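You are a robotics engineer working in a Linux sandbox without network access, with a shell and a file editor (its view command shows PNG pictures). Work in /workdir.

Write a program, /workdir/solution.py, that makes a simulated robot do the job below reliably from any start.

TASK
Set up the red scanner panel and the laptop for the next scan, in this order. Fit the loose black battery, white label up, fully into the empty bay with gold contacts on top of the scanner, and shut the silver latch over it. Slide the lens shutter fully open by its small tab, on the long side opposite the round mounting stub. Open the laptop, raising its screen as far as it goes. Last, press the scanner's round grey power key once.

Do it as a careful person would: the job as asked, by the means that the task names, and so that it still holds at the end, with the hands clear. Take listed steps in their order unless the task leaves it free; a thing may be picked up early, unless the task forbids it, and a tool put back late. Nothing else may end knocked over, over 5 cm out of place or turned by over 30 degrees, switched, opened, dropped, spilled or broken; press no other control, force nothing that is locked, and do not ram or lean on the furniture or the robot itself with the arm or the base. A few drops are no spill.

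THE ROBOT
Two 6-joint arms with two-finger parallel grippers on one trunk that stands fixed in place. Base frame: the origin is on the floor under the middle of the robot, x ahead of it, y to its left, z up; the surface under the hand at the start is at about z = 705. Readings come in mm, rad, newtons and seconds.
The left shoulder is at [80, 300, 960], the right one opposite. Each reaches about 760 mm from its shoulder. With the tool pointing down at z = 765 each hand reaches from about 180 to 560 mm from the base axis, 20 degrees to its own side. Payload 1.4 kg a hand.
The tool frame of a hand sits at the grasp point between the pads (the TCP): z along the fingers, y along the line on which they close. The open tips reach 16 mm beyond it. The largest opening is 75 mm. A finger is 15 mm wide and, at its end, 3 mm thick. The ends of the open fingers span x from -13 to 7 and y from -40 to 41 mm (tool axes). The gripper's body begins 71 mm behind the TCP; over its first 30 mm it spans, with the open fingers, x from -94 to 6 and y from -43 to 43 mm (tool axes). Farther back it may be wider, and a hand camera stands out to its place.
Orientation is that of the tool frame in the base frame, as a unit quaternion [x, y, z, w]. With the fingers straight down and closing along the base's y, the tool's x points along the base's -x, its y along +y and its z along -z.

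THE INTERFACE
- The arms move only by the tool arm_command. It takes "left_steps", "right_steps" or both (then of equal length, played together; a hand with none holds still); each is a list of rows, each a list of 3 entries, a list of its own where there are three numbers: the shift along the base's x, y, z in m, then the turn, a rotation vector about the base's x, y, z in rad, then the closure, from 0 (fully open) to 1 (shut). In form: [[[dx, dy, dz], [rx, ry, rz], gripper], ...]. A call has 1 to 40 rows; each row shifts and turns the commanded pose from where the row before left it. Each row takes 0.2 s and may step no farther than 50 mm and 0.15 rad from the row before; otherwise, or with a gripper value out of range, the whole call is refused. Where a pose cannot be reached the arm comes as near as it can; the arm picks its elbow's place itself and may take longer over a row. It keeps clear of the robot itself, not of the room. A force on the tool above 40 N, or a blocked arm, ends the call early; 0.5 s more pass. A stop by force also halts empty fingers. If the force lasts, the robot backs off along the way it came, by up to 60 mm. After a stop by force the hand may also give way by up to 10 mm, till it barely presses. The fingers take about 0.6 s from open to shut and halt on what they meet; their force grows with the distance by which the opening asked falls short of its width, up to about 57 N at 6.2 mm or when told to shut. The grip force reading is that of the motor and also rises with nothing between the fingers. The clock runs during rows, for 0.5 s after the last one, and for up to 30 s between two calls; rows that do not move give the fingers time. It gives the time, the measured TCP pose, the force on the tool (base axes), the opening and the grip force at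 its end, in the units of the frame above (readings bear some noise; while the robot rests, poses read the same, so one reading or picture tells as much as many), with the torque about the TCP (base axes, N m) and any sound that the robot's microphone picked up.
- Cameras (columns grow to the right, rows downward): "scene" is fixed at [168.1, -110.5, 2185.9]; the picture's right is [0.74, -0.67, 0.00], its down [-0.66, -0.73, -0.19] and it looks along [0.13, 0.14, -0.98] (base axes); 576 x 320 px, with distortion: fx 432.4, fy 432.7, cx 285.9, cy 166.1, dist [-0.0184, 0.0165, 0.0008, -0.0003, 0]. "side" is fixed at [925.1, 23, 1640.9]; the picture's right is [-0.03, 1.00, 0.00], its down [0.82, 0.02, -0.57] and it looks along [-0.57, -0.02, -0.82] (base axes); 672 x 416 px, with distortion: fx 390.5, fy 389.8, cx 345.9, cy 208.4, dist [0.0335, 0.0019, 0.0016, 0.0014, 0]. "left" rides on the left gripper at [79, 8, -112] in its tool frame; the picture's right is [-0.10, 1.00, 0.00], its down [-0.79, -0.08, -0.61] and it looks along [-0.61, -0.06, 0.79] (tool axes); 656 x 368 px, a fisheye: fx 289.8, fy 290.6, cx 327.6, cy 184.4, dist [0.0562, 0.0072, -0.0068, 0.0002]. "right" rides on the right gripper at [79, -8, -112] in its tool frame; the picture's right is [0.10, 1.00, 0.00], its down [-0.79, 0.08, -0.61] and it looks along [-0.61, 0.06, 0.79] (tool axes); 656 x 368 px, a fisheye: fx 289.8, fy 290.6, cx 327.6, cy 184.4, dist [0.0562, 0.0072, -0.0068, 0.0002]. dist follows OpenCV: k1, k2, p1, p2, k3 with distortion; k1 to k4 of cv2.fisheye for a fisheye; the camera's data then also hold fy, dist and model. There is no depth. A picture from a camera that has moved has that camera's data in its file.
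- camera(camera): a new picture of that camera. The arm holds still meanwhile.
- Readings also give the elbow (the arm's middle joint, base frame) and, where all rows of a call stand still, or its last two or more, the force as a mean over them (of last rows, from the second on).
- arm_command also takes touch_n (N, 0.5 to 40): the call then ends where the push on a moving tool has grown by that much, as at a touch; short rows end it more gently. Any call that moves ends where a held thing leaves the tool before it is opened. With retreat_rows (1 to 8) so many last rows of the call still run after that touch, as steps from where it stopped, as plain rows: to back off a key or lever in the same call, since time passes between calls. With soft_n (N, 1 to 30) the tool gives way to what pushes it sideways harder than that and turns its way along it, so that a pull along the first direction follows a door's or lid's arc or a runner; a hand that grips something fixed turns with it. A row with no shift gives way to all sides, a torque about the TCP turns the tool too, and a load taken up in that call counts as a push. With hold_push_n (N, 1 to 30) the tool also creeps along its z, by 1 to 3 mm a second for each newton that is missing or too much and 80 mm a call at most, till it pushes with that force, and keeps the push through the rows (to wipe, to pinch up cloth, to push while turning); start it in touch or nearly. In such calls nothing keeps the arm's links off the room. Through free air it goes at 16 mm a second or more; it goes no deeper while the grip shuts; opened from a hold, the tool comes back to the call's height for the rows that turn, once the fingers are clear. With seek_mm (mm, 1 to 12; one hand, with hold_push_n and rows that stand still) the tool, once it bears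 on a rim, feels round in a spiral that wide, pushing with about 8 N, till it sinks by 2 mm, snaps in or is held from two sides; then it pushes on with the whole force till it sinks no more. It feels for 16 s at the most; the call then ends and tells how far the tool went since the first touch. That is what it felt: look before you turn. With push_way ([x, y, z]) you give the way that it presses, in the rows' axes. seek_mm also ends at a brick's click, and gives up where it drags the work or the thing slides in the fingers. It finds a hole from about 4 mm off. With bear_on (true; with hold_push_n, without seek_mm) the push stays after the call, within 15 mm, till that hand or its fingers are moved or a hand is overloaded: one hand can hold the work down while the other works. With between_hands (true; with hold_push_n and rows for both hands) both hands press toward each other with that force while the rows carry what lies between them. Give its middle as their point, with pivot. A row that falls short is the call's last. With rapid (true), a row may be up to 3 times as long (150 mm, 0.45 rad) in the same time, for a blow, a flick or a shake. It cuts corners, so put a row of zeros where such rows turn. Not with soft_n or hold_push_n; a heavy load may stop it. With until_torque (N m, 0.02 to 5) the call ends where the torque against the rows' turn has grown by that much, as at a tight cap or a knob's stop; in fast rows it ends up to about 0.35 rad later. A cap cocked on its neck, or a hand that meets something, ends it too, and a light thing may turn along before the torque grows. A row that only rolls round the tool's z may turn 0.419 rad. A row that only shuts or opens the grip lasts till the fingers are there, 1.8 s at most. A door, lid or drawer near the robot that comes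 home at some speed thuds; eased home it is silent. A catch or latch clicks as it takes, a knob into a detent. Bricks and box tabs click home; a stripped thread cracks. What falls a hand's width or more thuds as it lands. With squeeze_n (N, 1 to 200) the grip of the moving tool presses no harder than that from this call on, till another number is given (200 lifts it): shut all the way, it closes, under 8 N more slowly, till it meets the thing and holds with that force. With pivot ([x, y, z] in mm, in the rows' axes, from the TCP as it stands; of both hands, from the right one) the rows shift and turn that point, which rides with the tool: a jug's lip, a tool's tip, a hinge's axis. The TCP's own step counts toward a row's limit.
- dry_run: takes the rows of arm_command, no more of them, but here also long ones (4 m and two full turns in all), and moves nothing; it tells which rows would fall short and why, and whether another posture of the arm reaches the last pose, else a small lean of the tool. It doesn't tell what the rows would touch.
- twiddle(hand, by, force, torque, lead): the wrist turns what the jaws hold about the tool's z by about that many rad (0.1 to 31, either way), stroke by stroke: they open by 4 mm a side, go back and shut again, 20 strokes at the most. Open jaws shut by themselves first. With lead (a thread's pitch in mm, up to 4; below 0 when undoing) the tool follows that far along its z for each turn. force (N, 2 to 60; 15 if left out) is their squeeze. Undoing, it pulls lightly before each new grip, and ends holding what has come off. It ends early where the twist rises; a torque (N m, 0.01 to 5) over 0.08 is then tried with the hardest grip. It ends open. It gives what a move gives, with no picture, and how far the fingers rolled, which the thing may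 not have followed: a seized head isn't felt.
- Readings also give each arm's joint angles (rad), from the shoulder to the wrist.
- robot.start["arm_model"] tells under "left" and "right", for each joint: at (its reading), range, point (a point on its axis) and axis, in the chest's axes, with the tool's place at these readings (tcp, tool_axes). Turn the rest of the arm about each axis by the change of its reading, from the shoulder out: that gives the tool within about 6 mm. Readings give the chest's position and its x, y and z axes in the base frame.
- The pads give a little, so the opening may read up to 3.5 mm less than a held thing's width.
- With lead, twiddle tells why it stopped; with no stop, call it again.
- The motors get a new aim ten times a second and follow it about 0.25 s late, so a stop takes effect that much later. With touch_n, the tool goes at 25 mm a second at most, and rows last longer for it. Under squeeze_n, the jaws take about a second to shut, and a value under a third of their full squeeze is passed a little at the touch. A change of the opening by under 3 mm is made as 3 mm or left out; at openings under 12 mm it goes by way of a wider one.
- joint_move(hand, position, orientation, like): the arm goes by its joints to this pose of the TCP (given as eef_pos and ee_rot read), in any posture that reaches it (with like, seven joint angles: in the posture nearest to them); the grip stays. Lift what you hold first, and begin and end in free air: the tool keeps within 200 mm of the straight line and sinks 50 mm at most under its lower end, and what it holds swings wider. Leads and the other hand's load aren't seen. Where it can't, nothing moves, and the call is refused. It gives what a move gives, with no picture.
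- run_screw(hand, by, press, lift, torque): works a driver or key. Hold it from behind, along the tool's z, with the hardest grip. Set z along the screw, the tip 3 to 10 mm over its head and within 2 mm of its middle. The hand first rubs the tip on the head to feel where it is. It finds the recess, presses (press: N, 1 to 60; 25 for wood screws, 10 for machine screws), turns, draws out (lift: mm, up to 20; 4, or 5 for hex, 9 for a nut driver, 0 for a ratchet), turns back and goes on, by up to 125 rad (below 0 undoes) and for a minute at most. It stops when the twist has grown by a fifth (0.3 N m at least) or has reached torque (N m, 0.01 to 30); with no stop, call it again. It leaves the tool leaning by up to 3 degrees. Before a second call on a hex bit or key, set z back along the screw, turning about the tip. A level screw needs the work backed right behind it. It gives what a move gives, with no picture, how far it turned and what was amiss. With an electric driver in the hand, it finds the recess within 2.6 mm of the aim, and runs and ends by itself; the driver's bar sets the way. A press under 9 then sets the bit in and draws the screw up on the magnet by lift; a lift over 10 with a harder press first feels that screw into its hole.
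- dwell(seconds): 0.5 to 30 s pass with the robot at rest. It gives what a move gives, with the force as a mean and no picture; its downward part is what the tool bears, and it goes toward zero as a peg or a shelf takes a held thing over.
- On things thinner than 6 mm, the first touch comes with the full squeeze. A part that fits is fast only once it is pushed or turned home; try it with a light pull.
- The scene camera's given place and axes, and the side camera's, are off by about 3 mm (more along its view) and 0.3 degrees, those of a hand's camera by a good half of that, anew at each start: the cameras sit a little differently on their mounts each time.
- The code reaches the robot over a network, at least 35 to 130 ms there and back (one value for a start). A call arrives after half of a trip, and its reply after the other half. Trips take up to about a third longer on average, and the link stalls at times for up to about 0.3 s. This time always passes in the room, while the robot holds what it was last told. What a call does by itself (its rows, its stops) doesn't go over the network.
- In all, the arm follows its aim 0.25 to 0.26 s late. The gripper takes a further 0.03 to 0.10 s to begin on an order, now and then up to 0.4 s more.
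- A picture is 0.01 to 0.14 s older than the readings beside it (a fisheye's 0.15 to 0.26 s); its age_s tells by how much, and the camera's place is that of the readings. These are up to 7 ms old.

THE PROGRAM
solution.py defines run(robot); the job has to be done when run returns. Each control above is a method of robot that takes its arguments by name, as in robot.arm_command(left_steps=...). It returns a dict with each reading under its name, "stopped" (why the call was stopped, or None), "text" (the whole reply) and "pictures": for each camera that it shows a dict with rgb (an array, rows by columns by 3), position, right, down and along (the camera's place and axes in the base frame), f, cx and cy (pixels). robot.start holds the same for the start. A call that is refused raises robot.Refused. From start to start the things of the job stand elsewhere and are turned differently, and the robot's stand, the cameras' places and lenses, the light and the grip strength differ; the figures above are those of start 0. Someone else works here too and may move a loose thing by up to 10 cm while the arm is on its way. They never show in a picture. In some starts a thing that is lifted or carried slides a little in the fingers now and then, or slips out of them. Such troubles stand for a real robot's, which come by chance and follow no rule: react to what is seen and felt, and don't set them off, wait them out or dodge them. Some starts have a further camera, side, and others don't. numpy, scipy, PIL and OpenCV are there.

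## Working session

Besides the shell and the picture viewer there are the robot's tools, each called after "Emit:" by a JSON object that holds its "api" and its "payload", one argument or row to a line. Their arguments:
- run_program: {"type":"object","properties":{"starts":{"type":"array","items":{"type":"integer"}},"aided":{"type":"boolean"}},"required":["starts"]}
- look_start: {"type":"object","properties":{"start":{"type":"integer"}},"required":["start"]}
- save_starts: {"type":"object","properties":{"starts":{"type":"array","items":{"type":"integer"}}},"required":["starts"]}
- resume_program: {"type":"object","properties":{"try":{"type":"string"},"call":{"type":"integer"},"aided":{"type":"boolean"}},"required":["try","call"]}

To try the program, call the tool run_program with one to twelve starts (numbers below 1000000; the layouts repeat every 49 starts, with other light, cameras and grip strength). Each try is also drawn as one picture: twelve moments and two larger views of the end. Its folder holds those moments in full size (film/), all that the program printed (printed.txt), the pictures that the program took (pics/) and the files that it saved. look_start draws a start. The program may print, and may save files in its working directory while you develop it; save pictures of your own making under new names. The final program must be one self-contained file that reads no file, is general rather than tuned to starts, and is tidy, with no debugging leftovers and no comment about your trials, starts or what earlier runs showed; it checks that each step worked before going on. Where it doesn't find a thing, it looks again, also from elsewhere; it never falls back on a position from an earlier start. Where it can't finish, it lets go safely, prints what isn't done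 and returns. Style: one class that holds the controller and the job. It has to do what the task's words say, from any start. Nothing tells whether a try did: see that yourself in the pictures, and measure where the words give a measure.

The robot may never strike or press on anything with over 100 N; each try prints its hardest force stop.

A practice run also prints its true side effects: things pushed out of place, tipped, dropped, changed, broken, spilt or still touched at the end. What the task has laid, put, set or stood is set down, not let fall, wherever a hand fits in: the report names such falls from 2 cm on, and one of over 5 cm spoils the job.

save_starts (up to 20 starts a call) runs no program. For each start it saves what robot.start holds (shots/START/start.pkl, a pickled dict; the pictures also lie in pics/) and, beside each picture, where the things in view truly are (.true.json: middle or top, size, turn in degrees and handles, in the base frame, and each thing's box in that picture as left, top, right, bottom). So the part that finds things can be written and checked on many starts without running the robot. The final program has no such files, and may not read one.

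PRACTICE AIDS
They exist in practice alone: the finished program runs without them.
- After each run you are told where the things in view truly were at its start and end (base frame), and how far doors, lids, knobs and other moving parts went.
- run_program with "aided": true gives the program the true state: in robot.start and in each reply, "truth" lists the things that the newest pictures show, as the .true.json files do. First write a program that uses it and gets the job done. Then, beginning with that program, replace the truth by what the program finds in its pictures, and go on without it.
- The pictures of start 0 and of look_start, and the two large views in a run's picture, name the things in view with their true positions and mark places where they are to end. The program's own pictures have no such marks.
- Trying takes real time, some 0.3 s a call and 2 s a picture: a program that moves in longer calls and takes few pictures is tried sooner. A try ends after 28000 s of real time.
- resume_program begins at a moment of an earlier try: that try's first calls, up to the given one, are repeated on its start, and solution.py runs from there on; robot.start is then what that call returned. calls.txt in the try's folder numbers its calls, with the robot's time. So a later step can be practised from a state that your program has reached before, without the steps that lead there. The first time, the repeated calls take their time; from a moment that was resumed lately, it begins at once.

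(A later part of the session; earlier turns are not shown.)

Emit:
{"api": "run_program", "payload": {
  "starts": [400,409,410,419,421,426,428,439,430,416,431,395]
}}

```text
start 400: the program ran to its end; ended at 343 s after 239 calls; force stops 0; side effects: none; picture: runs/065_start400/film.png
truly, at the start (base frame, mm): red scanner panel middle [630.0, -183.0, 755.0], turned 77.0 degrees; battery latch middle [576.0, -183.0, 811.0], turned to 90.0 degrees (shut 0.0, open 90.0); lens shutter middle [670.0, -63.0, 742.0], slid to 0.0 (shut 0.0, open 34.0); laptop lid middle [410.0, 287.0, 815.0], turned to 30.0 degrees (shut 0.0, open 110.0); scanner power key middle [740.0, -248.0, 775.0], slid to -0.0 (shut 0.0, open 2.0); laptop space key middle [354.0, 248.0, 738.0], slid to -0.0 (shut 0.0, open 2.0); laptop middle [382.0, 264.0, 725.0], turned 3.0 degrees; laptop enter key middle [490.0, 292.0, 738.0], slid to -0.0 (shut 0.0, open 2.0); battery pack middle [350.0, -150.0, 720.0], turned 0.0 degrees; laptop power key middle [584.0, 384.0, 738.0], slid to -0.0 (shut 0.0, open 2.0); keyboard enter key middle [481.0, 575.0, 807.0], slid to -0.0 (shut 0.0, open 2.0); keyboard middle [407.0, 588.0, 798.0], turned 0.0 degrees; scanner scan key middle [701.0, -239.0, 775.0], slid to -0.0 (shut 0.0, open 2.0); computer mouse middle [651.0, 563.0, 802.0], turned 8.0 degrees; monitor middle [461.0, 769.0, 1022.0], turned -10.0 degrees; mouse cord middle [640.0, 667.0, 788.0]
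truly, at the end (base frame, mm): red scanner panel middle [606.0, -165.0, 755.0], turned 70.0 degrees; battery latch middle [511.0, -177.0, 811.0], turned to 0.0 degrees (shut 0.0, open 90.0); lens shutter middle [629.0, -39.0, 742.0], slid to 33.7 (shut 0.0, open 34.0); laptop lid middle [401.0, 492.0, 848.0], turned to 130.0 degrees (shut 0.0, open 110.0); scanner power key middle [707.0, -243.0, 775.0], slid to -0.0 (shut 0.0, open 2.0); monitor middle [461.0, 769.0, 1022.0], turned -10.0 degrees; laptop escape key middle [234.0, 338.0, 738.0], slid to -0.0 (shut 0.0, open 2.0); laptop space key middle [354.0, 248.0, 738.0], slid to -0.0 (shut 0.0, open 2.0); laptop middle [381.0, 264.0, 725.0], turned 3.0 degrees; laptop enter key middle [490.0, 292.0, 738.0], slid to -0.0 (shut 0.0, open 2.0)
truly, parts that move: battery latch turns from 0 (shut) to 90 (open) degrees: 90 at the start, -0 to 90 on the way, 0 at the end; lens shutter slides from 0 (shut) to 34 (open) mm: 0 at the start, 0 to 34 on the way, 33.7 at the end; laptop lid turns from 0 (shut) to 110 (open) degrees: 30 at the start, 30 to 130 on the way, 130 at the end; scanner power key slides from 0 (shut) to 2 (open) mm: -0 at the start, -0 to 1.5 on the way, -0 at the end; laptop space key slides from 0 (shut) to 2 (open) mm: -0 at the start, -0 to -0 on the way, -0 at the end; laptop enter key slides from 0 (shut) to 2 (open) mm: -0 at the start, -0 to -0 on the way, -0 at the end; laptop power key slides from 0 (shut) to 2 (open) mm: -0 at the start, -0 to -0 on the way, -0 at the end; keyboard enter key slides from 0 (shut) to 2 (open) mm: -0 at the start, -0 to -0 on the way, -0 at the end

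start 409: the program ran to its end; ended at 452 s after 290 calls; force stops 0; side effects: none; picture: runs/065_start409/film.png
truly, at the start (base frame, mm): red scanner panel middle [613.0, -125.0, 755.0], turned 178.0 degrees; battery latch middle [624.0, -178.0, 811.0], turned to 90.0 degrees (shut 0.0, open 90.0); lens shutter middle [488.0, -108.0, 742.0], slid to 0.0 (shut 0.0, open 34.0); laptop lid middle [410.0, 287.0, 815.0], turned to 30.0 degrees (shut 0.0, open 110.0); scanner power key middle [657.0, -4.0, 775.0], slid to -0.0 (shut 0.0, open 2.0); laptop space key middle [354.0, 248.0, 738.0], slid to -0.0 (shut 0.0, open 2.0); laptop middle [382.0, 264.0, 725.0], turned 3.0 degrees; laptop enter key middle [490.0, 292.0, 738.0], slid to -0.0 (shut 0.0, open 2.0); battery pack middle [350.0, -150.0, 720.0], turned 0.0 degrees; laptop power key middle [584.0, 384.0, 738.0], slid to -0.0 (shut 0.0, open 2.0); keyboard enter key middle [481.0, 575.0, 807.0], slid to -0.0 (shut 0.0, open 2.0); keyboard middle [407.0, 588.0, 798.0], turned 0.0 degrees; computer mouse middle [651.0, 563.0, 802.0], turned 8.0 degrees; scanner scan key middle [656.0, -44.0, 775.0], slid to -0.0 (shut 0.0, open 2.0); monitor middle [461.0, 769.0, 1022.0], turned -10.0 degrees; mouse cord middle [640.0, 667.0, 788.0]
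truly, at the end (base frame, mm): red scanner panel middle [597.0, -109.0, 755.0], turned 173.0 degrees; battery latch middle [631.0, -199.0, 811.0], turned to 0.0 degrees (shut 0.0, open 90.0); lens shutter middle [470.0, -114.0, 742.0], slid to 34.0 (shut 0.0, open 34.0); laptop lid middle [401.0, 492.0, 848.0], turned to 129.9 degrees (shut 0.0, open 110.0); scanner power key middle [652.0, 7.0, 775.0], slid to -0.0 (shut 0.0, open 2.0); keyboard middle [407.0, 588.0, 798.0], turned 0.0 degrees; monitor middle [461.0, 769.0, 1022.0], turned -10.0 degrees; laptop escape key middle [234.0, 338.0, 738.0], slid to -0.0 (shut 0.0, open 2.0); laptop space key middle [354.0, 248.0, 738.0], slid to -0.0 (shut 0.0, open 2.0); laptop middle [381.0, 264.0, 725.0], turned 3.0 degrees
truly, parts that move: battery latch turns from 0 (shut) to 90 (open) degrees: 90 at the start, -0 to 90 on the way, 0 at the end; lens shutter slides from 0 (shut) to 34 (open) mm: 0 at the start, 0 to 34 on the way, 34 at the end; laptop lid turns from 0 (shut) to 110 (open) degrees: 30 at the start, 30 to 130 on the way, 129.9 at the end; scanner power key slides from 0 (shut) to 2 (open) mm: -0 at the start, -0 to 1.5 on the way, -0 at the end; laptop space key slides from 0 (shut) to 2 (open) mm: -0 at the start, -0 to -0 on the way, -0 at the end; laptop enter key slides from 0 (shut) to 2 (open) mm: -0 at the start, -0 to -0 on the way, -0 at the end; laptop power key slides from 0 (shut) to 2 (open) mm: -0 at the start, -0 to -0 on the way, -0 at the end; keyboard enter key slides from 0 (shut) to 2 (open) mm: -0 at the start, -0 to -0 on the way, -0 at the end

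start 410: the program ran to its end; ended at 389 s after 243 calls; force stops 0; side effects: scanner was pushed out of place; picture: runs/065_start410/film.png
truly, at the start (base frame, mm): red scanner panel middle [711.0, -145.0, 755.0], turned -162.0 degrees; battery latch middle [739.0, -191.0, 811.0], turned to 90.0 degrees (shut 0.0, open 90.0); lens shutter middle [587.0, -170.0, 742.0], slid to 0.0 (shut 0.0, open 34.0); laptop lid middle [510.0, 287.0, 815.0], turned to 30.0 degrees (shut 0.0, open 110.0); scanner power key middle [712.0, -17.0, 775.0], slid to -0.0 (shut 0.0, open 2.0); laptop space key middle [454.0, 248.0, 738.0], slid to -0.0 (shut 0.0, open 2.0); laptop middle [482.0, 264.0, 725.0], turned 3.0 degrees; battery pack middle [450.0, -150.0, 720.0], turned 0.0 degrees; laptop enter key middle [590.0, 292.0, 738.0], slid to -0.0 (shut 0.0, open 2.0); keyboard middle [507.0, 588.0, 798.0], turned 0.0 degrees; keyboard enter key middle [581.0, 575.0, 807.0], slid to -0.0 (shut 0.0, open 2.0); laptop cord middle [219.0, 166.0, 540.0]; scanner scan key middle [724.0, -55.0, 775.0], slid to -0.0 (shut 0.0, open 2.0)
truly, at the end (base frame, mm): red scanner panel middle [503.0, -90.0, 755.0], turned 155.0 degrees; battery latch middle [508.0, -186.0, 811.0], turned to 0.0 degrees (shut 0.0, open 90.0); laptop lid middle [501.0, 492.0, 848.0], turned to 130.0 degrees (shut 0.0, open 110.0); scanner power key middle [591.0, 4.0, 775.0], slid to -0.0 (shut 0.0, open 2.0); laptop escape key middle [334.0, 338.0, 738.0], slid to -0.0 (shut 0.0, open 2.0); laptop space key middle [454.0, 248.0, 738.0], slid to -0.0 (shut 0.0, open 2.0); laptop middle [481.0, 264.0, 725.0], turned 3.0 degrees; laptop enter key middle [590.0, 292.0, 738.0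], slid to -0.0 (shut 0.0, open 2.0); keyboard middle [507.0, 588.0, 798.0], turned 0.0 degrees; laptop power key middle [684.0, 384.0, 738.0], slid to -0.0 (shut 0.0, open 2.0); monitor middle [561.0, 769.0, 1022.0], turned -10.0 degrees
truly, parts that move: battery latch turns from 0 (shut) to 90 (open) degrees: 90 at the start, 0 to 90 on the way, 0 at the end; lens shutter slides from 0 (shut) to 34 (open) mm: 0 at the start, 0 to 34 on the way, 34 at the end; laptop lid turns from 0 (shut) to 110 (open) degrees: 30 at the start, 30 to 130 on the way, 130 at the end; scanner power key slides from 0 (shut) to 2 (open) mm: -0 at the start, -0 to -0 on the way, -0 at the end; laptop space key slides from 0 (shut) to 2 (open) mm: -0 at the start, -0 to -0 on the way, -0 at the end; laptop enter key slides from 0 (shut) to 2 (open) mm: -0 at the start, -0 to -0 on the way, -0 at the end; keyboard enter key slides from 0 (shut) to 2 (open) mm: -0 at the start, -0 to -0 on the way, -0 at the end; scanner scan key slides from 0 (shut) to 2 (open) mm: -0 at the start, -0 to -0 on the way, -0 at the end

start 419: the program ran to its end; ended at 512 s after 350 calls; force stops 5, the hardest at 40 N; side effects: none; picture: runs/065_start419/film.png
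truly, at the start (base frame, mm): red scanner panel middle [668.0, -145.0, 755.0], turned 12.0 degrees; battery latch middle [646.0, -96.0, 811.0], turned to 90.0 degrees (shut 0.0, open 90.0); lens shutter middle [794.0, -133.0, 742.0], slid to 0.0 (shut 0.0, open 34.0); laptop lid middle [510.0, 287.0, 815.0], turned to 30.0 degrees (shut 0.0, open 110.0); scanner power key middle [654.0, -272.0, 775.0], slid to -0.0 (shut 0.0, open 2.0); laptop space key middle [454.0, 248.0, 738.0], slid to -0.0 (shut 0.0, open 2.0); laptop middle [482.0, 264.0, 725.0], turned 3.0 degrees; battery pack middle [450.0, -150.0, 720.0], turned 0.0 degrees; laptop enter key middle [590.0, 292.0, 738.0], slid to -0.0 (shut 0.0, open 2.0); scanner scan key middle [646.0, -233.0, 775.0], slid to -0.0 (shut 0.0, open 2.0); keyboard middle [507.0, 588.0, 798.0], turned 0.0 degrees; keyboard enter key middle [581.0, 575.0, 807.0], slid to -0.0 (shut 0.0, open 2.0); laptop cord middle [219.0, 166.0, 540.0]; computer mouse middle [751.0, 563.0, 802.0], turned 8.0 degrees
truly, at the end (base frame, mm): red scanner panel middle [649.0, -137.0, 755.0], turned 14.0 degrees; battery latch middle [585.0, -65.0, 811.0], turned to 0.0 degrees (shut 0.0, open 90.0); lens shutter middle [765.0, -86.0, 742.0], slid to 34.0 (shut 0.0, open 34.0); laptop lid middle [501.0, 492.0, 848.0], turned to 130.0 degrees (shut 0.0, open 110.0); scanner power key middle [640.0, -265.0, 775.0], slid to -0.0 (shut 0.0, open 2.0); laptop escape key middle [334.0, 338.0, 738.0], slid to -0.0 (shut 0.0, open 2.0); monitor middle [561.0, 769.0, 1022.0], turned -10.0 degrees
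truly, parts that move: battery latch turns from 0 (shut) to 90 (open) degrees: 90 at the start, -0 to 90 on the way, 0 at the end; lens shutter slides from 0 (shut) to 34 (open) mm: 0 at the start, 0 to 34 on the way, 34 at the end; laptop lid turns from 0 (shut) to 110 (open) degrees: 30 at the start, 30 to 130 on the way, 130 at the end; scanner power key slides from 0 (shut) to 2 (open) mm: -0 at the start, -0 to 1.5 on the way, -0 at the end; laptop space key slides from 0 (shut) to 2 (open) mm: -0 at the start, -0 to -0 on the way, -0 at the end; laptop enter key slides from 0 (shut) to 2 (open) mm: -0 at the start, -0 to -0 on the way, -0 at the end; scanner scan key slides from 0 (shut) to 2 (open) mm: -0 at the start, -0 to -0 on the way, -0 at the end; keyboard enter key slides from 0 (shut) to 2 (open) mm: -0 at the start, -0 to -0 on the way, -0 at the end

start 421: the program ran to its end; ended at 605 s after 359 calls; force stops 1, the hardest at 40 N; side effects: none; picture: runs/065_start421/film.png
truly, at the start (base frame, mm): red scanner panel middle [701.0, -149.0, 755.0], turned 164.0 degrees; battery latch middle [699.0, -203.0, 811.0], turned to 90.0 degrees (shut 0.0, open 90.0); lens shutter middle [584.0, -102.0, 742.0], slid to 0.0 (shut 0.0, open 34.0); laptop lid middle [510.0, 287.0, 815.0], turned to 30.0 degrees (shut 0.0, open 110.0); scanner power key middle [773.0, -42.0, 775.0], slid to -0.0 (shut 0.0, open 2.0); laptop space key middle [454.0, 248.0, 738.0], slid to -0.0 (shut 0.0, open 2.0); laptop middle [482.0, 264.0, 725.0], turned 3.0 degrees; battery pack middle [450.0, -150.0, 720.0], turned 0.0 degrees; laptop enter key middle [590.0, 292.0, 738.0], slid to -0.0 (shut 0.0, open 2.0); keyboard middle [507.0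, 588.0, 798.0], turned 0.0 degrees; laptop power key middle [684.0, 384.0, 738.0], slid to -0.0 (shut 0.0, open 2.0); keyboard enter key middle [581.0, 575.0, 807.0], slid to -0.0 (shut 0.0, open 2.0); laptop cord middle [219.0, 166.0, 540.0]; scanner scan key middle [762.0, -81.0, 775.0], slid to -0.0 (shut 0.0, open 2.0)
truly, at the end (base frame, mm): red scanner panel middle [679.0, -138.0, 755.0], turned 154.0 degrees; battery latch middle [683.0, -234.0, 811.0], turned to 0.0 degrees (shut 0.0, open 90.0); lens shutter middle [557.0, -102.0, 742.0], slid to 34.0 (shut 0.0, open 34.0); laptop lid middle [501.0, 492.0, 848.0], turned to 130.0 degrees (shut 0.0, open 110.0); scanner power key middle [768.0, -45.0, 775.0], slid to -0.0 (shut 0.0, open 2.0); laptop escape key middle [334.0, 338.0, 738.0], slid to -0.0 (shut 0.0, open 2.0); monitor middle [561.0, 769.0, 1022.0], turned -10.0 degrees
truly, parts that move: battery latch turns from 0 (shut) to 90 (open) degrees: 90 at the start, 0 to 90 on the way, 0 at the end; lens shutter slides from 0 (shut) to 34 (open) mm: 0 at the start, 0 to 34 on the way, 34 at the end; laptop lid turns from 0 (shut) to 110 (open) degrees: 30 at the start, 29.3 to 130 on the way, 130 at the end; scanner power key slides from 0 (shut) to 2 (open) mm: -0 at the start, -0 to 1.5 on the way, -0 at the end; laptop space key slides from 0 (shut) to 2 (open) mm: -0 at the start, -0 to -0 on the way, -0 at the end; laptop enter key slides from 0 (shut) to 2 (open) mm: -0 at the start, -0 to -0 on the way, -0 at the end; laptop power key slides from 0 (shut) to 2 (open) mm: -0 at the start, -0 to -0 on the way, -0 at the end; keyboard enter key slides from 0 (shut) to 2 (open) mm: -0 at the start, -0 to -0 on the way, -0 at the end

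start 426: the program ran to its end; ended at 866 s after 631 calls; force stops 0; side effects: scanner was pushed out of place; picture: runs/065_start426/film.png
truly, at the start (base frame, mm): red scanner panel middle [608.0, -133.0, 755.0], turned -135.0 degrees; battery latch middle [654.0, -162.0, 811.0], turned to 90.0 degrees (shut 0.0, open 90.0); lens shutter middle [510.0, -213.0, 742.0], slid to 0.0 (shut 0.0, open 34.0); laptop lid middle [410.0, 287.0, 815.0], turned to 30.0 degrees (shut 0.0, open 110.0); scanner power key middle [550.0, -19.0, 775.0], slid to -0.0 (shut 0.0, open 2.0); laptop space key middle [354.0, 248.0, 738.0], slid to -0.0 (shut 0.0, open 2.0); laptop middle [382.0, 264.0, 725.0], turned 3.0 degrees; laptop enter key middle [490.0, 292.0, 738.0], slid to -0.0 (shut 0.0, open 2.0); battery pack middle [350.0, -150.0, 720.0], turned 0.0 degrees; laptop power key middle [584.0, 384.0, 738.0], slid to -0.0 (shut 0.0, open 2.0); keyboard enter key middle [481.0, 575.0, 807.0], slid to -0.0 (shut 0.0, open 2.0); keyboard middle [407.0, 588.0, 798.0], turned 0.0 degrees; scanner scan key middle [578.0, -47.0, 775.0], slid to -0.0 (shut 0.0, open 2.0); computer mouse middle [651.0, 563.0, 802.0], turned 8.0 degrees; monitor middle [461.0, 769.0, 1022.0], turned -10.0 degrees
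truly, at the end (base frame, mm): red scanner panel middle [484.0, -160.0, 753.0], turned -180.0 degrees; battery latch middle [529.0, -246.0, 807.0], turned to 0.0 degrees (shut 0.0, open 90.0); lens shutter middle [359.0, -180.0, 740.0], slid to 34.0 (shut 0.0, open 34.0); laptop lid middle [401.0, 492.0, 848.0], turned to 130.0 degrees (shut 0.0, open 110.0); scanner power key middle [524.0, -38.0, 775.0], slid to -0.0 (shut 0.0, open 2.0); keyboard middle [407.0, 588.0, 798.0], turned 0.0 degrees; monitor middle [461.0, 769.0, 1022.0], turned -10.0 degrees; laptop escape key middle [234.0, 338.0, 738.0], slid to -0.0 (shut 0.0, open 2.0); laptop space key middle [354.0, 248.0, 738.0], slid to -0.0 (shut 0.0, open 2.0); laptop middle [381.0, 264.0, 725.0], turned 3.0 degrees
truly, parts that move: battery latch turns from 0 (shut) to 90 (open) degrees: 90 at the start, -0 to 90 on the way, 0 at the end; lens shutter slides from 0 (shut) to 34 (open) mm: 0 at the start, 0 to 34 on the way, 34 at the end; laptop lid turns from 0 (shut) to 110 (open) degrees: 30 at the start, 30 to 130 on the way, 130 at the end; scanner power key slides from 0 (shut) to 2 (open) mm: -0 at the start, -0 to 1.5 on the way, -0 at the end; laptop space key slides from 0 (shut) to 2 (open) mm: -0 at the start, -0 to -0 on the way, -0 at the end; laptop enter key slides from 0 (shut) to 2 (open) mm: -0 at the start, -0 to -0 on the way, -0 at the end; laptop power key slides from 0 (shut) to 2 (open) mm: -0 at the start, -0 to -0 on the way, -0 at the end; keyboard enter key slides from 0 (shut) to 2 (open) mm: -0 at the start, -0 to -0 on the way, -0 at the end

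start 428: the program ran to its end; ended at 534 s after 334 calls; force stops 0; side effects: none; picture: runs/065_start428/film.png
truly, at the start (base frame, mm): red scanner panel middle [603.0, -156.0, 755.0], turned 162.0 degrees; battery latch middle [598.0, -210.0, 811.0], turned to 90.0 degrees (shut 0.0, open 90.0); lens shutter middle [488.0, -105.0, 742.0], slid to 0.0 (shut 0.0, open 34.0); laptop lid middle [410.0, 287.0, 815.0], turned to 30.0 degrees (shut 0.0, open 110.0); scanner power key middle [678.0, -52.0, 775.0], slid to -0.0 (shut 0.0, open 2.0); laptop space key middle [354.0, 248.0, 738.0], slid to -0.0 (shut 0.0, open 2.0); laptop middle [382.0, 264.0, 725.0], turned 3.0 degrees; laptop enter key middle [490.0, 292.0, 738.0], slid to -0.0 (shut 0.0, open 2.0); battery pack middle [350.0, -150.0, 720.0], turned 0.0 degrees; laptop power key middle [584.0, 384.0, 738.0], slid to -0.0 (shut 0.0, open 2.0); keyboard enter key middle [481.0, 575.0, 807.0], slid to -0.0 (shut 0.0, open 2.0); keyboard middle [407.0, 588.0, 798.0], turned 0.0 degrees; scanner scan key middle [666.0, -90.0, 775.0], slid to -0.0 (shut 0.0, open 2.0); computer mouse middle [651.0, 563.0, 802.0], turned 8.0 degrees; monitor middle [461.0, 769.0, 1022.0], turned -10.0 degrees
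truly, at the end (base frame, mm): red scanner panel middle [609.0, -157.0, 754.0], turned 145.0 degrees; battery latch middle [598.0, -254.0, 807.0], turned to -0.0 degrees (shut 0.0, open 90.0); lens shutter middle [495.0, -101.0, 745.0], slid to 34.0 (shut 0.0, open 34.0); laptop lid middle [401.0, 492.0, 848.0], turned to 130.0 degrees (shut 0.0, open 110.0); scanner power key middle [712.0, -81.0, 776.0], slid to -0.0 (shut 0.0, open 2.0); monitor middle [461.0, 769.0, 1022.0], turned -10.0 degrees; laptop escape key middle [234.0, 338.0, 738.0], slid to -0.0 (shut 0.0, open 2.0); laptop space key middle [354.0, 248.0, 738.0], slid to -0.0 (shut 0.0, open 2.0); laptop middle [381.0, 264.0, 725.0], turned 2.0 degrees
truly, parts that move: battery latch turns from 0 (shut) to 90 (open) degrees: 90 at the start, 0 to 90 on the way, -0 at the end; lens shutter slides from 0 (shut) to 34 (open) mm: 0 at the start, 0 to 34 on the way, 34 at the end; laptop lid turns from 0 (shut) to 110 (open) degrees: 30 at the start, 30 to 130 on the way, 130 at the end; scanner power key slides from 0 (shut) to 2 (open) mm: -0 at the start, -0 to 1.5 on the way, -0 at the end; laptop space key slides from 0 (shut) to 2 (open) mm: -0 at the start, -0 to -0 on the way, -0 at the end; laptop enter key slides from 0 (shut) to 2 (open) mm: -0 at the start, -0 to -0 on the way, -0 at the end; laptop power key slides from 0 (shut) to 2 (open) mm: -0 at the start, -0 to -0 on the way, -0 at the end; keyboard enter key slides from 0 (shut) to 2 (open) mm: -0 at the start, -0 to -0 on the way, -0 at the end

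start 439: the program ran to its end; ended at 611 s after 356 calls; force stops 0; side effects: none; picture: runs/065_start439/film.png
truly, at the start (base frame, mm): red scanner panel middle [727.0, -144.0, 755.0], turned -179.0 degrees; battery latch middle [740.0, -197.0, 811.0], turned to 90.0 degrees (shut 0.0, open 90.0); lens shutter middle [602.0, -133.0, 742.0], slid to 0.0 (shut 0.0, open 34.0); laptop lid middle [510.0, 287.0, 815.0], turned to 30.0 degrees (shut 0.0, open 110.0); scanner power key middle [765.0, -22.0, 775.0], slid to -0.0 (shut 0.0, open 2.0); laptop space key middle [454.0, 248.0, 738.0], slid to -0.0 (shut 0.0, open 2.0); laptop middle [482.0, 264.0, 725.0], turned 3.0 degrees; battery pack middle [450.0, -150.0, 720.0], turned 0.0 degrees; laptop enter key middle [590.0, 292.0, 738.0], slid to -0.0 (shut 0.0, open 2.0); keyboard middle [507.0, 588.0, 798.0], turned 0.0 degrees; keyboard enter key middle [581.0, 575.0, 807.0], slid to -0.0 (shut 0.0, open 2.0); laptop cord middle [219.0, 166.0, 540.0]
truly, at the end (base frame, mm): red scanner panel middle [721.0, -132.0, 755.0], turned -177.0 degrees; battery latch middle [769.0, -215.0, 811.0], turned to 0.0 degrees (shut 0.0, open 90.0); lens shutter middle [596.0, -159.0, 742.0], slid to 34.0 (shut 0.0, open 34.0); laptop lid middle [501.0, 492.0, 848.0], turned to 130.0 degrees (shut 0.0, open 110.0); scanner power key middle [755.0, -9.0, 775.0], slid to -0.0 (shut 0.0, open 2.0); laptop escape key middle [334.0, 338.0, 738.0], slid to -0.0 (shut 0.0, open 2.0); keyboard middle [507.0, 588.0, 798.0], turned 0.0 degrees; monitor middle [561.0, 769.0, 1022.0], turned -10.0 degrees
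truly, parts that move: battery latch turns from 0 (shut) to 90 (open) degrees: 90 at the start, -0 to 90 on the way, 0 at the end; lens shutter slides from 0 (shut) to 34 (open) mm: 0 at the start, 0 to 34 on the way, 34 at the end; laptop lid turns from 0 (shut) to 110 (open) degrees: 30 at the start, 30 to 130 on the way, 130 at the end; scanner power key slides from 0 (shut) to 2 (open) mm: -0 at the start, -0 to 1.5 on the way, -0 at the end; laptop space key slides from 0 (shut) to 2 (open) mm: -0 at the start, -0 to -0 on the way, -0 at the end; laptop enter key slides from 0 (shut) to 2 (open) mm: -0 at the start, -0 to -0 on the way, -0 at the end; keyboard enter key slides from 0 (shut) to 2 (open) mm: -0 at the start, -0 to -0 on the way, -0 at the end; scanner scan key slides from 0 (shut) to 2 (open) mm: -0 at the start, -0 to -0 on the way, -0 at the end

start 430: the program ran to its end; ended at 395 s after 244 calls; force stops 4, the hardest at 40 N; side effects: none; picture: runs/065_start430/film.png
truly, at the start (base frame, mm): red scanner panel middle [373.0, -55.0, 755.0], turned -12.0 degrees; battery latch middle [372.0, -1.0, 811.0], turned to 90.0 degrees (shut 0.0, open 90.0); lens shutter middle [493.0, -94.0, 742.0], slid to 0.0 (shut 0.0, open 34.0); laptop lid middle [737.0, 140.0, 815.0], turned to 30.0 degrees (shut 0.0, open 110.0); scanner power key middle [309.0, -166.0, 775.0], slid to -0.0 (shut 0.0, open 2.0); battery pack middle [300.0, 200.0, 720.0], turned -90.0 degrees; scanner scan key middle [317.0, -127.0, 775.0], slid to -0.0 (shut 0.0, open 2.0); laptop space key middle [698.0, 196.0, 738.0], slid to -0.0 (shut 0.0, open 2.0); laptop middle [714.0, 168.0, 725.0], turned -87.0 degrees; laptop escape key middle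 [788.0, 316.0, 738.0], slid to -0.0 (shut 0.0, open 2.0); laptop cord middle [616.0, 431.0, 540.0]; laptop enter key middle [742.0, 60.0, 738.0], slid to -0.0 (shut 0.0, open 2.0)
truly, at the end (base frame, mm): red scanner panel middle [373.0, -55.0, 755.0], turned -12.0 degrees; battery latch middle [347.0, 38.0, 811.0], turned to 0.0 degrees (shut 0.0, open 90.0); lens shutter middle [500.0, -61.0, 742.0], slid to 34.0 (shut 0.0, open 34.0); laptop lid middle [944.0, 160.0, 848.0], turned to 130.0 degrees (shut 0.0, open 110.0); scanner power key middle [309.0, -166.0, 775.0], slid to -0.0 (shut 0.0, open 2.0)
truly, parts that move: battery latch turns from 0 (shut) to 90 (open) degrees: 90 at the start, -0 to 90 on the way, 0 at the end; lens shutter slides from 0 (shut) to 34 (open) mm: 0 at the start, 0 to 34 on the way, 34 at the end; laptop lid turns from 0 (shut) to 110 (open) degrees: 30 at the start, 29.8 to 130 on the way, 130 at the end; scanner power key slides from 0 (shut) to 2 (open) mm: -0 at the start, -0 to 1.5 on the way, -0 at the end; scanner scan key slides from 0 (shut) to 2 (open) mm: -0 at the start, -0 to -0 on the way, -0 at the end; laptop space key slides from 0 (shut) to 2 (open) mm: -0 at the start, -0 to -0 on the way, -0 at the end; laptop escape key slides from 0 (shut) to 2 (open) mm: -0 at the start, -0 to -0 on the way, -0 at the end; laptop enter key slides from 0 (shut) to 2 (open) mm: -0 at the start, -0 to -0 on the way, -0 at the end

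start 416: the program ran to its end; ended at 229 s after 164 calls; force stops 0; side effects: none; picture: runs/065_start416/film.png
truly, at the start (base frame, mm): red scanner panel middle [481.0, 19.0, 755.0], turned 121.0 degrees; battery latch middle [442.0, -19.0, 811.0], turned to 90.0 degrees (shut 0.0, open 90.0); lens shutter middle [427.0, 133.0, 742.0], slid to 0.0 (shut 0.0, open 34.0); laptop lid middle [563.0, 549.0, 815.0], turned to 30.0 degrees (shut 0.0, open 110.0); scanner power key middle [605.0, 49.0, 775.0], slid to -0.0 (shut 0.0, open 2.0); battery pack middle [212.0, 283.0, 720.0], turned -45.0 degrees; laptop space key middle [497.0, 561.0, 738.0], slid to -0.0 (shut 0.0, open 2.0); laptop middle [527.0, 553.0, 725.0], turned -42.0 degrees; laptop enter key middle [624.0, 496.0, 738.0], slid to -0.0 (shut 0.0, open 2.0); scanner scan key middle [571.0, 28.0, 775.0], slid to -0.0 (shut 0.0, open 2.0); laptop escape key middle [475.0, 710.0, 738.0], slid to -0.0 (shut 0.0, open 2.0)
truly, at the end (base frame, mm): red scanner panel middle [481.0, 19.0, 755.0], turned 121.0 degrees; battery latch middle [431.0, -64.0, 811.0], turned to 0.0 degrees (shut 0.0, open 90.0); lens shutter middle [397.0, 115.0, 742.0], slid to 34.0 (shut 0.0, open 34.0); laptop lid middle [702.0, 701.0, 848.0], turned to 130.0 degrees (shut 0.0, open 110.0); scanner power key middle [605.0, 48.0, 775.0], slid to -0.0 (shut 0.0, open 2.0); laptop space key middle [497.0, 561.0, 738.0], slid to -0.0 (shut 0.0, open 2.0)
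truly, parts that move: battery latch turns from 0 (shut) to 90 (open) degrees: 90 at the start, 0 to 90 on the way, 0 at the end; lens shutter slides from 0 (shut) to 34 (open) mm: 0 at the start, 0 to 34 on the way, 34 at the end; laptop lid turns from 0 (shut) to 110 (open) degrees: 30 at the start, 30 to 130 on the way, 130 at the end; scanner power key slides from 0 (shut) to 2 (open) mm: -0 at the start, -0 to 1.5 on the way, -0 at the end; laptop space key slides from 0 (shut) to 2 (open) mm: -0 at the start, -0 to -0 on the way, -0 at the end; laptop enter key slides from 0 (shut) to 2 (open) mm: -0 at the start, -0 to -0 on the way, -0 at the end; scanner scan key slides from 0 (shut) to 2 (open) mm: -0 at the start, -0 to -0 on the way, -0 at the end; laptop escape key slides from 0 (shut) to 2 (open) mm: -0 at the start, -0 to -0 on the way, -0 at the end

start 431: the program ran to its end; ended at 252 s after 195 calls; force stops 0; side effects: none; picture: runs/065_start431/film.png
truly, at the start (base frame, mm): red scanner panel middle [462.0, 59.0, 755.0], turned 103.0 degrees; battery latch middle [413.0, 36.0, 811.0], turned to 90.0 degrees (shut 0.0, open 90.0); lens shutter middle [447.0, 184.0, 742.0], slid to 0.0 (shut 0.0, open 34.0); laptop lid middle [563.0, 549.0, 815.0], turned to 30.0 degrees (shut 0.0, open 110.0); scanner power key middle [590.0, 47.0, 775.0], slid to -0.0 (shut 0.0, open 2.0); battery pack middle [212.0, 283.0, 720.0], turned -45.0 degrees; laptop space key middle [497.0, 561.0, 738.0], slid to -0.0 (shut 0.0, open 2.0); laptop middle [527.0, 553.0, 725.0], turned -42.0 degrees; scanner scan key middle [551.0, 38.0, 775.0], slid to -0.0 (shut 0.0, open 2.0); laptop enter key middle [624.0, 496.0, 738.0], slid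 to -0.0 (shut 0.0, open 2.0); laptop escape key middle [475.0, 710.0, 738.0], slid to -0.0 (shut 0.0, open 2.0)
truly, at the end (base frame, mm): red scanner panel middle [462.0, 59.0, 755.0], turned 103.0 degrees; battery latch middle [389.0, -3.0, 811.0], turned to 0.0 degrees (shut 0.0, open 90.0); lens shutter middle [414.0, 177.0, 742.0], slid to 34.0 (shut 0.0, open 34.0); laptop lid middle [702.0, 701.0, 848.0], turned to 130.0 degrees (shut 0.0, open 110.0); scanner power key middle [590.0, 47.0, 775.0], slid to -0.0 (shut 0.0, open 2.0); laptop space key middle [497.0, 561.0, 738.0], slid to -0.0 (shut 0.0, open 2.0)
truly, parts that move: battery latch turns from 0 (shut) to 90 (open) degrees: 90 at the start, -0 to 90 on the way, 0 at the end; lens shutter slides from 0 (shut) to 34 (open) mm: 0 at the start, 0 to 34 on the way, 34 at the end; laptop lid turns from 0 (shut) to 110 (open) degrees: 30 at the start, 30 to 130 on the way, 130 at the end; scanner power key slides from 0 (shut) to 2 (open) mm: -0 at the start, -0 to 1.5 on the way, -0 at the end; laptop space key slides from 0 (shut) to 2 (open) mm: -0 at the start, -0 to -0 on the way, -0 at the end; scanner scan key slides from 0 (shut) to 2 (open) mm: -0 at the start, -0 to -0 on the way, -0 at the end; laptop enter key slides from 0 (shut) to 2 (open) mm: -0 at the start, -0 to -0 on the way, -0 at the end; laptop escape key slides from 0 (shut) to 2 (open) mm: -0 at the start, -0 to -0 on the way, -0 at the end

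start 395: the program ran to its end; ended at 224 s after 165 calls; force stops 0; side effects: none; picture: runs/065_start395/film.png
truly, at the start (base frame, mm): red scanner panel middle [323.0, -22.0, 755.0], turned 147.0 degrees; battery latch middle [304.0, -73.0, 811.0], turned to 90.0 degrees (shut 0.0, open 90.0); lens shutter middle [224.0, 57.0, 742.0], slid to 0.0 (shut 0.0, open 34.0); laptop lid middle [761.0, -210.0, 815.0], turned to 30.0 degrees (shut 0.0, open 110.0); scanner power key middle [422.0, 59.0, 775.0], slid to -0.0 (shut 0.0, open 2.0); battery pack middle [495.0, 141.0, 720.0], turned -135.0 degrees; scanner scan key middle [400.0, 25.0, 775.0], slid to -0.0 (shut 0.0, open 2.0); laptop enter key middle [709.0, -270.0, 738.0], slid to -0.0 (shut 0.0, open 2.0); laptop power key middle [707.0, -402.0, 738.0], slid to -0.0 (shut 0.0, open 2.0); laptop middle [765.0, -173.0, 725.0], turned -132.0 degrees; laptop space key middle [773.0, -143.0, 738.0], slid to -0.0 (shut 0.0, open 2.0)
truly, at the end (base frame, mm): red scanner panel middle [323.0, -22.0, 755.0], turned 147.0 degrees; battery latch middle [314.0, -118.0, 811.0], turned to 0.0 degrees (shut 0.0, open 90.0); laptop lid middle [914.0, -348.0, 848.0], turned to 130.0 degrees (shut 0.0, open 110.0); scanner power key middle [422.0, 59.0, 775.0], slid to -0.0 (shut 0.0, open 2.0); battery pack middle [303.0, -135.0, 789.0], turned 147.0 degrees
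truly, parts that move: battery latch turns from 0 (shut) to 90 (open) degrees: 90 at the start, -0 to 90 on the way, 0 at the end; lens shutter slides from 0 (shut) to 34 (open) mm: 0 at the start, 0 to 34 on the way, 34 at the end; laptop lid turns from 0 (shut) to 110 (open) degrees: 30 at the start, 30 to 130 on the way, 130 at the end; scanner power key slides from 0 (shut) to 2 (open) mm: -0 at the start, -0 to 1.5 on the way, -0 at the end; scanner scan key slides from 0 (shut) to 2 (open) mm: -0 at the start, -0 to -0 on the way, -0 at the end; laptop enter key slides from 0 (shut) to 2 (open) mm: -0 at the start, -0 to -0 on the way, -0 at the end; laptop power key slides from 0 (shut) to 2 (open) mm: -0 at the start, -0 to -0 on the way, -0 at the end; laptop space key slides from 0 (shut) to 2 (open) mm: -0 at the start, -0 to -0 on the way, -0 at the end
```

```bash
cd /workdir; for s in 400 409 410 419 421 426 428 439 430 416 431 395; do echo "== $s: $(grep -c 'HEARD.*snap' runs/065_start$s/printed.txt) snap, hovers $(grep -c '^hover' runs/065_start$s/printed.txt); drags $(grep -c '^drag ' runs/065_start$s/printed.txt); $(grep -E 'Mishap|All is|Not done|Traceback' runs/065_start$s/printed.txt | tr '\n' ';' | cut -c1-300) $(grep -E '^display' runs/065_start$s/printed.txt | cut -c1-50| tr '\n' ';') $(grep -E '^key [0-9]' runs/065_start$s/printed.txt | cut -c1-8| tr '\n' ';')"; done
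```

```text
== 400: 1 snap, hovers 1; drags 3; All is done.; display 72 [0.1  0.12 0.3 ] t280; key 16 r;
== 409: 1 snap, hovers 1; drags 3; All is done.; display 67 [0.13 0.15 0.27] t356; key 16 l;
== 410: 1 snap, hovers 1; drags 1; Traceback (most recent call last):;  
== 419: 1 snap, hovers 1; drags 4; All is done.; display 71 [0.1  0.13 0.26] t381; key 0 r ;
== 421: 1 snap, hovers 1; drags 6; All is done.; display 72 [0.15 0.17 0.29] t436; key 16 l;
== 426: 7 snap, hovers 8; drags 9; Mishap: the battery does not go into the bay;Mishap: the right hand has met something;Not done: slide the scanner back to its place; display 66 [0.08 0.08 0.26] t608; key 0 r ;
== 428: 1 snap, hovers 1; drags 8; All is done.; display 72 [0.09 0.1  0.29] t295; key 16 r;
== 439: 1 snap, hovers 1; drags 5; All is done.; display 72 [0.16 0.18 0.33] t470; key 16 l;
== 430: 1 snap, hovers 1; drags 2; All is done.; display 72 [0.1  0.12 0.31] t391; key 0 r ;
== 416: 1 snap, hovers 1; drags 0; All is done.; display 72 [0.1  0.12 0.26] t224; key 16 l;
== 431: 1 snap, hovers 1; drags 0; Mishap: the battery slipped out of the fingers;All is done.; display 72 [0.   0.   0.02] t233;display 72 [0.   0.01 0.03] t234;display 72 [0.1  0.11 0.25] t248; key 16 l;key 16 l;
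== 395: 1 snap, hovers 1; drags 0; All is done.; display 72 [0.11 0.13 0.26] t220; key 0 r ;
```

```bash
cd /workdir && grep -vE '^  see|^push|^$|^  scan|^       laptop' runs/065_start410/printed.txt | cut -c1-200 | head -80
```

```text
DONE find the scanner and the laptop t9
pick label right pitch 30 [  0. -10.  29.] battery at [ 448.5 -149.1  705.1   -0.     0.    -1.1]
set down at [ 71.  -27.5  72.1  -0.    0.   90.1]
drag scanner right hold [141.6  11.   50.3 163.1  -0.  -76.1] load [13.2 -4.8  5.6] to [ 172.5 -143.6    0.     0.     0.   -39.6] t46
shutter 1.5 t140
dragged [ 173.  -129.8    0.7   -0.    -0.2  -42.9]; from home [ 173.  -129.8    0.7   -0.    -0.2  -42.9] t140
pick label right pitch 0 [ 0.  0. 28.] battery at [ 450.9  -41.   775.7    0.7   -1.3 -115.3]
set down at [ 25.1 105.3  70.6  -0.1   0.   45. ]
pick label right pitch 0 [ 0.  0. 28.] battery at [ 430.4 -176.3  773.7   -0.2    0.5 -160.4]
hover in bay [ 1.7 -4.7 16.7 -5.3 -8.6  0.4]
down in bay [ 4.2 -4.2  8.5 -5.1 -9.3  0.3]
  HEARD 203.0 snap
in in bay [-1.3 -1.  -0.3 -0.1  0.2  0.1]
end in bay [ 0.2 -1.1 -1.1 -0.2 -0.5  0.1]
left in bay [ 0.1 -1.2 -0.7 -0.2 -0.5  0.1]
DONE fit the battery t208
  HEARD 229.8 click
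latch 90 t240
DONE shut the latch t240
shutter 36.0 t270
DONE open the shutter t270
lid 30.1 laptop [476.3 266.4 704.9   0.   -0.    2.5] t275
stroke left [30. 99.] [-124.  -242.    -9.5   90.6   65.3  141. ] t275
lid by tip 98.7 t329
lid 96.2 laptop [475.8 267.2 704.5   0.   -0.    2.5] t341
stroke left [ 96. 133.] [-186.  -242.    -5.6  -22.1  -19.9 -144.2] t341
lid by tip 132.7 t382
lid 129.3 laptop [477.9 269.2 704.3   0.   -0.    2.3] t389
DONE open the laptop t389
Traceback (most recent call last):
  File "solution.py", line 2061, in guarded
    try: job(j)
         ~~~^^^
  File "solution.py", line 2078, in job
    j.do_job()
    ~~~~~~~~^^
  File "solution.py", line 1982, in do_job
    if not self.attempt(step):
           ~~~~~~~~~~~~^^^^^^
  File "solution.py", line 1965, in attempt
    return step()
  File "solution.py", line 1659, in press_power_key
    self.bring_within_reach('scanner', self.plan_key, self.plan_far_key)
    ~~~~~~~~~~~~~~~~~~~~~~~^^^^^^^^^^^^^^^^^^^^^^^^^^^^^^^^^^^^^^^^^^^^^
  File "solution.py", line 1920, in bring_within_reach
    wishes, stroke = (self.lid_within_reach,) * guard + plans, None
                     ~~~~~~~~~~~~~~~~~~~~~~~~~^~~~~~~
TypeError: can't multiply sequence by non-int of type 'numpy.bool'
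```

```bash
cd /workdir && grep -E '^drag|DONE|Mishap|Not done' runs/065_start426/printed.txt | cut -c1-200 | head -80
```

```text
DONE find the scanner and the laptop t9
drag scanner right hold [141.6  11.   50.3 163.1  -0.  -76.1] load [13.2 -4.8  5.6] to [112.  -68.4   0.    0.    0.  -22.8] t53
dragged [121.4 -45.6  -1.5  -0.2   0.2 -30.1]; from home [121.4 -45.6  -1.5  -0.2   0.2 -30.1] t108
Mishap: the battery does not go into the bay
Mishap: the right hand has met something
DONE fit the battery t402
DONE shut the latch t430
DONE open the shutter t480
DONE open the laptop t588
DONE press the power key t608
drag scanner right hold [ 81.1 175.   50.3  92.5 -92.5  15.8] load [ -3.6 -14.5   0. ] to [ -43.1 -142.6    0.     0.     0.    -5.6] t608
dragged [ -5.5 -78.3  -0.7   0.8   0.3 -13.4]; from home [114.2 -79.4   1.8  -0.4   0.5 -55.2] t648
drag scanner right hold [ 32.3 176.   46.8 112.  -30.  -19.1] load [ -3.5 -13.9   0. ] to [-10.8 -71.8   0.    0.    0.   10.8] t648
dragged [-6.6 -8.   0.3  0.2  0.2  4.3]; from home [104.  -78.5   1.9  -0.2   0.5 -50.9] t677
drag scanner right hold [ 32.3 176.   46.8 112.  -30.  -19.1] load [ -3.5 -13.9   0. ] to [-10.2 -62.7   0.    0.    0.    9.5] t677
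dragged [ 0.3 -9.1  0.   0.1 -0.   6.2]; from home [ 97.1 -84.5   1.7  -0.3   0.5 -44.8] t707
drag scanner right hold [ 82.3 176.   46.8 112.  -30.  -19.1] load [ -3.6 -14.5   0. ] to [-15.6 -57.5   0.    0.    0.   -2.3] t707
dragged [0.3 0.1 0.2 0.3 0.1 0.1]; from home [ 97.4 -84.5   1.5  -0.1   0.6 -44.7] t731
drag scanner right hold [ 32.3 176.   46.8 112.  -30.  -19.1] load [ -3.5 -13.9   0. ] to [ -8.4 -44.6   0.    0.    0.    6.8] t731
dragged [ 0.3 -0.4  1.4  0.2 -0.2 -0. ]; from home [ 97.4 -84.9   2.8  -0.1   0.2 -44.8] t760
drag scanner right hold [-12.7 176.   46.8 112.  -30.  -19.1] load [ -3.  -12.1   0. ] to [ -5.1 -33.9   0.    0.    0.   10.9] t760
dragged [ 0.   0.1  0.3  0.1 -0.2  0.1]; from home [ 97.5 -84.8   3.1  -0.1   0.  -44.7] t794
drag scanner right hold [ 82.3 176.   46.8 112.  -30.  -19.1] load [ -3.6 -14.5   0. ] to [-15.6 -57.5   0.    0.    0.   -2.3] t794
dragged [-0.3  0.2  0.1  0.2 -0.1  0.1]; from home [ 97.4 -84.7   2.8  -0.4   0.1 -44.8] t826
drag scanner right hold [ 32.3 176.   46.8 112.  -30.  -19.1] load [ -3.5 -13.9   0. ] to [ -8.4 -44.6   0.    0.    0.    6.8] t826
dragged [ 0.4 -0.2  0.2  0.2 -0.1  0.2]; from home [ 97.5 -85.2   2.8  -0.4  -0.1 -44.7] t860
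Not done: slide the scanner back to its place
```

```bash
cd /workdir && grep -vE '^push|^$|^  scan|^       laptop' runs/065_start426/printed.txt | cut -c1-150 | sed -n '8,175p' | grep -vE "see .*(True)"
```

```text
set down at [ 68.2 -33.3  71.2  -0.   -0.  -45.1]
drag scanner right hold [141.6  11.   50.3 163.1  -0.  -76.1] load [13.2 -4.8  5.6] to [112.  -68.4   0.    0.    0.  -22.8] t53
shutter 3.0 t108
dragged [121.4 -45.6  -1.5  -0.2   0.2 -30.1]; from home [121.4 -45.6  -1.5  -0.2   0.2 -30.1] t108
pick label right pitch 0 [ 0.  0. 28.] battery at [ 428.1 -186.5  771.7   -0.1   -0.7  149.6]
hover in bay [-2.3 -2.7 17.8 -5.   8.5 -0.3]
down in bay [-4.4 -5.2 10.1 -5.2  8.8 -0.2]
in in bay [ 4.3 11.9  6.5  1.7 -0.3 -1.1]
end in bay [-8.6  4.2  9.9 -0.2  2.5  0.7]
hover in bay [-5.6 -3.1 18.6 -4.7  9.3 -0.4]
down in bay [-2.4 -3.8  7.9 -5.1  8.9 -0.4]
in in bay [ 9.6  4.9  0.7  0.  -1.2 -1.3]
end in bay [ 4.1  5.4  5.2 -0.3 -0.6 -1. ]
hover in bay [-3.8 -3.4 17.5 -5.2  9.2 -0.5]
down in bay [-3.4 -5.1 11.3 -5.   9.1  0. ]
in in bay [17.5 11.1  4.1  1.1 -2.7 -2.7]
  see 28 right ('scanner', 'latch') 0.46 26 False
  see 28 right ('scanner',) 0.26 13 False
end in bay [24.2 16.6  3.6  1.2 -3.6 -4.2]
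  see 29 right ('scanner', 'latch') 0.43 21 False
  see 29 right ('scanner',) 0.54 20 False
hover in bay [-5.1  2.3 20.3 -3.9  9.4 -0.7]
down in bay [-10.   -1.7  12.2  -4.7  10.5  -0.3]
in in bay [10.6  0.3  5.4 -0.6 -1.8 -0.8]
end in bay [ 0.2 -5.6  4.1 -0.6 -1.3  1. ]
Mishap: the battery does not go into the bay
set down at [ 45. 105.  71.  -0.  -0. 180.]
pick label right pitch 0 [ 0.  0. 28.] battery at [ 467.4 -329.1  775.1    0.    -0.     8.3]
hover in bay [-3.4 -5.1 16.9 -5.   9.  -0.7]
down in bay [-5.4 -2.5 10.5 -5.   9.4 -0.4]
  HEARD 259.6 snap
in in bay [10.1 10.6 -0.6  0.3 -2.  -0.5]
end in bay [-0.7  8.5  1.7  5.  -0.6  0.5]
  HEARD 264.4 pop
left in bay [ 1.   7.   3.5  2.1  0.6 -0.2]
pick label right pitch 0 [ 0.  0. 28.] battery at [ 556.6 -324.   777.     1.7   -1.5 -172. ]
  HEARD 275.2 snap
  HEARD 276.6 pop
hover in bay [-2.9 -2.9 18.  -5.   9.  -0.7]
down in bay [-5.7 -3.9  9.6 -5.   9.2 -0.3]
  HEARD 288.0 snap
in in bay [ 9.5 11.6  1.3  0.5 -1.8 -0.9]
end in bay [-0.8  5.4  4.2 -1.4 -0.4  0.1]
  HEARD 292.9 pop
left in bay [ 1.6  6.   3.6 -0.6  0.9 -0.7]
pick label right pitch 0 [ 0.  0. 28.] battery at [ 552.6 -329.7  776.5    2.3    3.4 -174.2]
  HEARD 306.6 snap
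  HEARD 308.1 pop
hover in bay [-4.7 -3.3 18.  -5.   9.1 -0.1]
down in bay [-4.7 -4.1 10.1 -5.1  9.  -0.4]
  HEARD 318.7 snap
in in bay [10.6 11.   0.5  0.2 -1.7 -0.9]
  see 56 right ('scanner', 'latch') 0.57 32 False
  see 56 right ('scanner',) 0.30 14 False
end in bay [16.5 22.6  0.4  6.8 -2.  -1.6]
  HEARD 323.5 pop
left in bay [ 2.6 21.3 -1.3  7.6 -4.6  1.6]
pick label right pitch 0 [ 0.  0. 28.] battery at [ 541.  -351.5  773.1   -4.    -9.5 -175. ]
  see 59 right ('scanner',) 0.49 18 False
  HEARD 337.2 snap
  HEARD 338.6 pop
  see 60 right ('scanner', 'latch') 0.59 33 False
Mishap: the right hand has met something
set down at [ 45. 105.  71.  -0.  -0. 180.]
  see 63 right ('scanner', 'latch') 0.44 45 False
  see 65 scene ('scanner',) 0.41 47 False
  see 65 side ('scanner',) 0.50 60 False
pick label right pitch 0 [ 0.  0. 28.] battery at [ 442.7 -351.1  775.2    0.1    0.     1.4]
```

```bash
cd /workdir && grep -A30 'DONE open the laptop' runs/065_start431/printed.txt | cut -c1-170; grep -B12 -A12 'slipped' runs/065_start431/printed.txt | cut -c1-150 | grep -vE "see .*(True)"
```

```text
DONE open the laptop t219
  see 44 left ('scanner',) 1.00 51 True
  see 45 left ('scanner',) 1.00 45 True
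key 16 l t228 err [ 0.7 -0.2 13. ] [-0.2 -0.3 -0.1] F [1.7, -1.0, 1.9] w 0.0 37.5
  HEARD 230.0 click
key l t230 err [-3.   1.9 -1.2] [ 0.5  0.6 -0.1] F [0.0, 1.1, 9.9] w 0.0 37.2
key l t231 err [-54.6  26.5  52.6] [5.  9.2 0.1] F [-0.9, 0.9, -0.2] w 0.0 37.8
  see 46 left ('scanner',) 1.00 100 True
display 72 [0.   0.   0.02] t233
  see 47 left ('scanner',) 1.00 111 True
display 72 [0.   0.01 0.03] t234
  see 48 left ('scanner',) 1.00 52 True
  see 49 left ('scanner',) 1.00 43 True
key 16 l t243 err [-0.3  0.2 12.3] [ 0.1  0.  -0.2] F [-8.3, 3.0, 1.3] w 0.0 37.1
  HEARD 244.8 click
key l t245 err [-0.2  1.8 -0.2] [0.5 0.  0.2] F [-8.9, 3.1, 10.2] w 0.0 37.6
key l t246 err [-52.   25.5  55.4] [4.8 8.6 0.4] F [-1.2, 0.3, -1.0] w 0.0 37.8
  see 50 left ('scanner',) 1.00 100 True
display 72 [0.1  0.11 0.25] t248
DONE press the power key t248
All is done.










  see 8 left ('scanner',) 0.63 12 False
pick label left pitch -30 [ 0.  0. 28.] battery at [213.9 281.  705.   -0.    0.  -45. ]
  see 10 left ('scanner',) 0.00 0 False
  see 11 left ('scanner',) 0.00 0 False
  see 12 left ('scanner', 'latch') 0.00 0 False
  see 12 left ('scanner',) 0.00 0 False
Mishap: the battery slipped out of the fingers
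  see 17 left ('scanner',) 0.00 0 False
pick label left pitch -20 [ 0.  0. 29.] battery at [ 265.6  272.2  704.9   -0.    -0.  -127.5]
  see 18 left ('scanner',) 0.00 0 False
  see 19 left ('scanner',) 0.00 0 False
  see 20 left ('scanner', 'latch') 0.00 0 False
```

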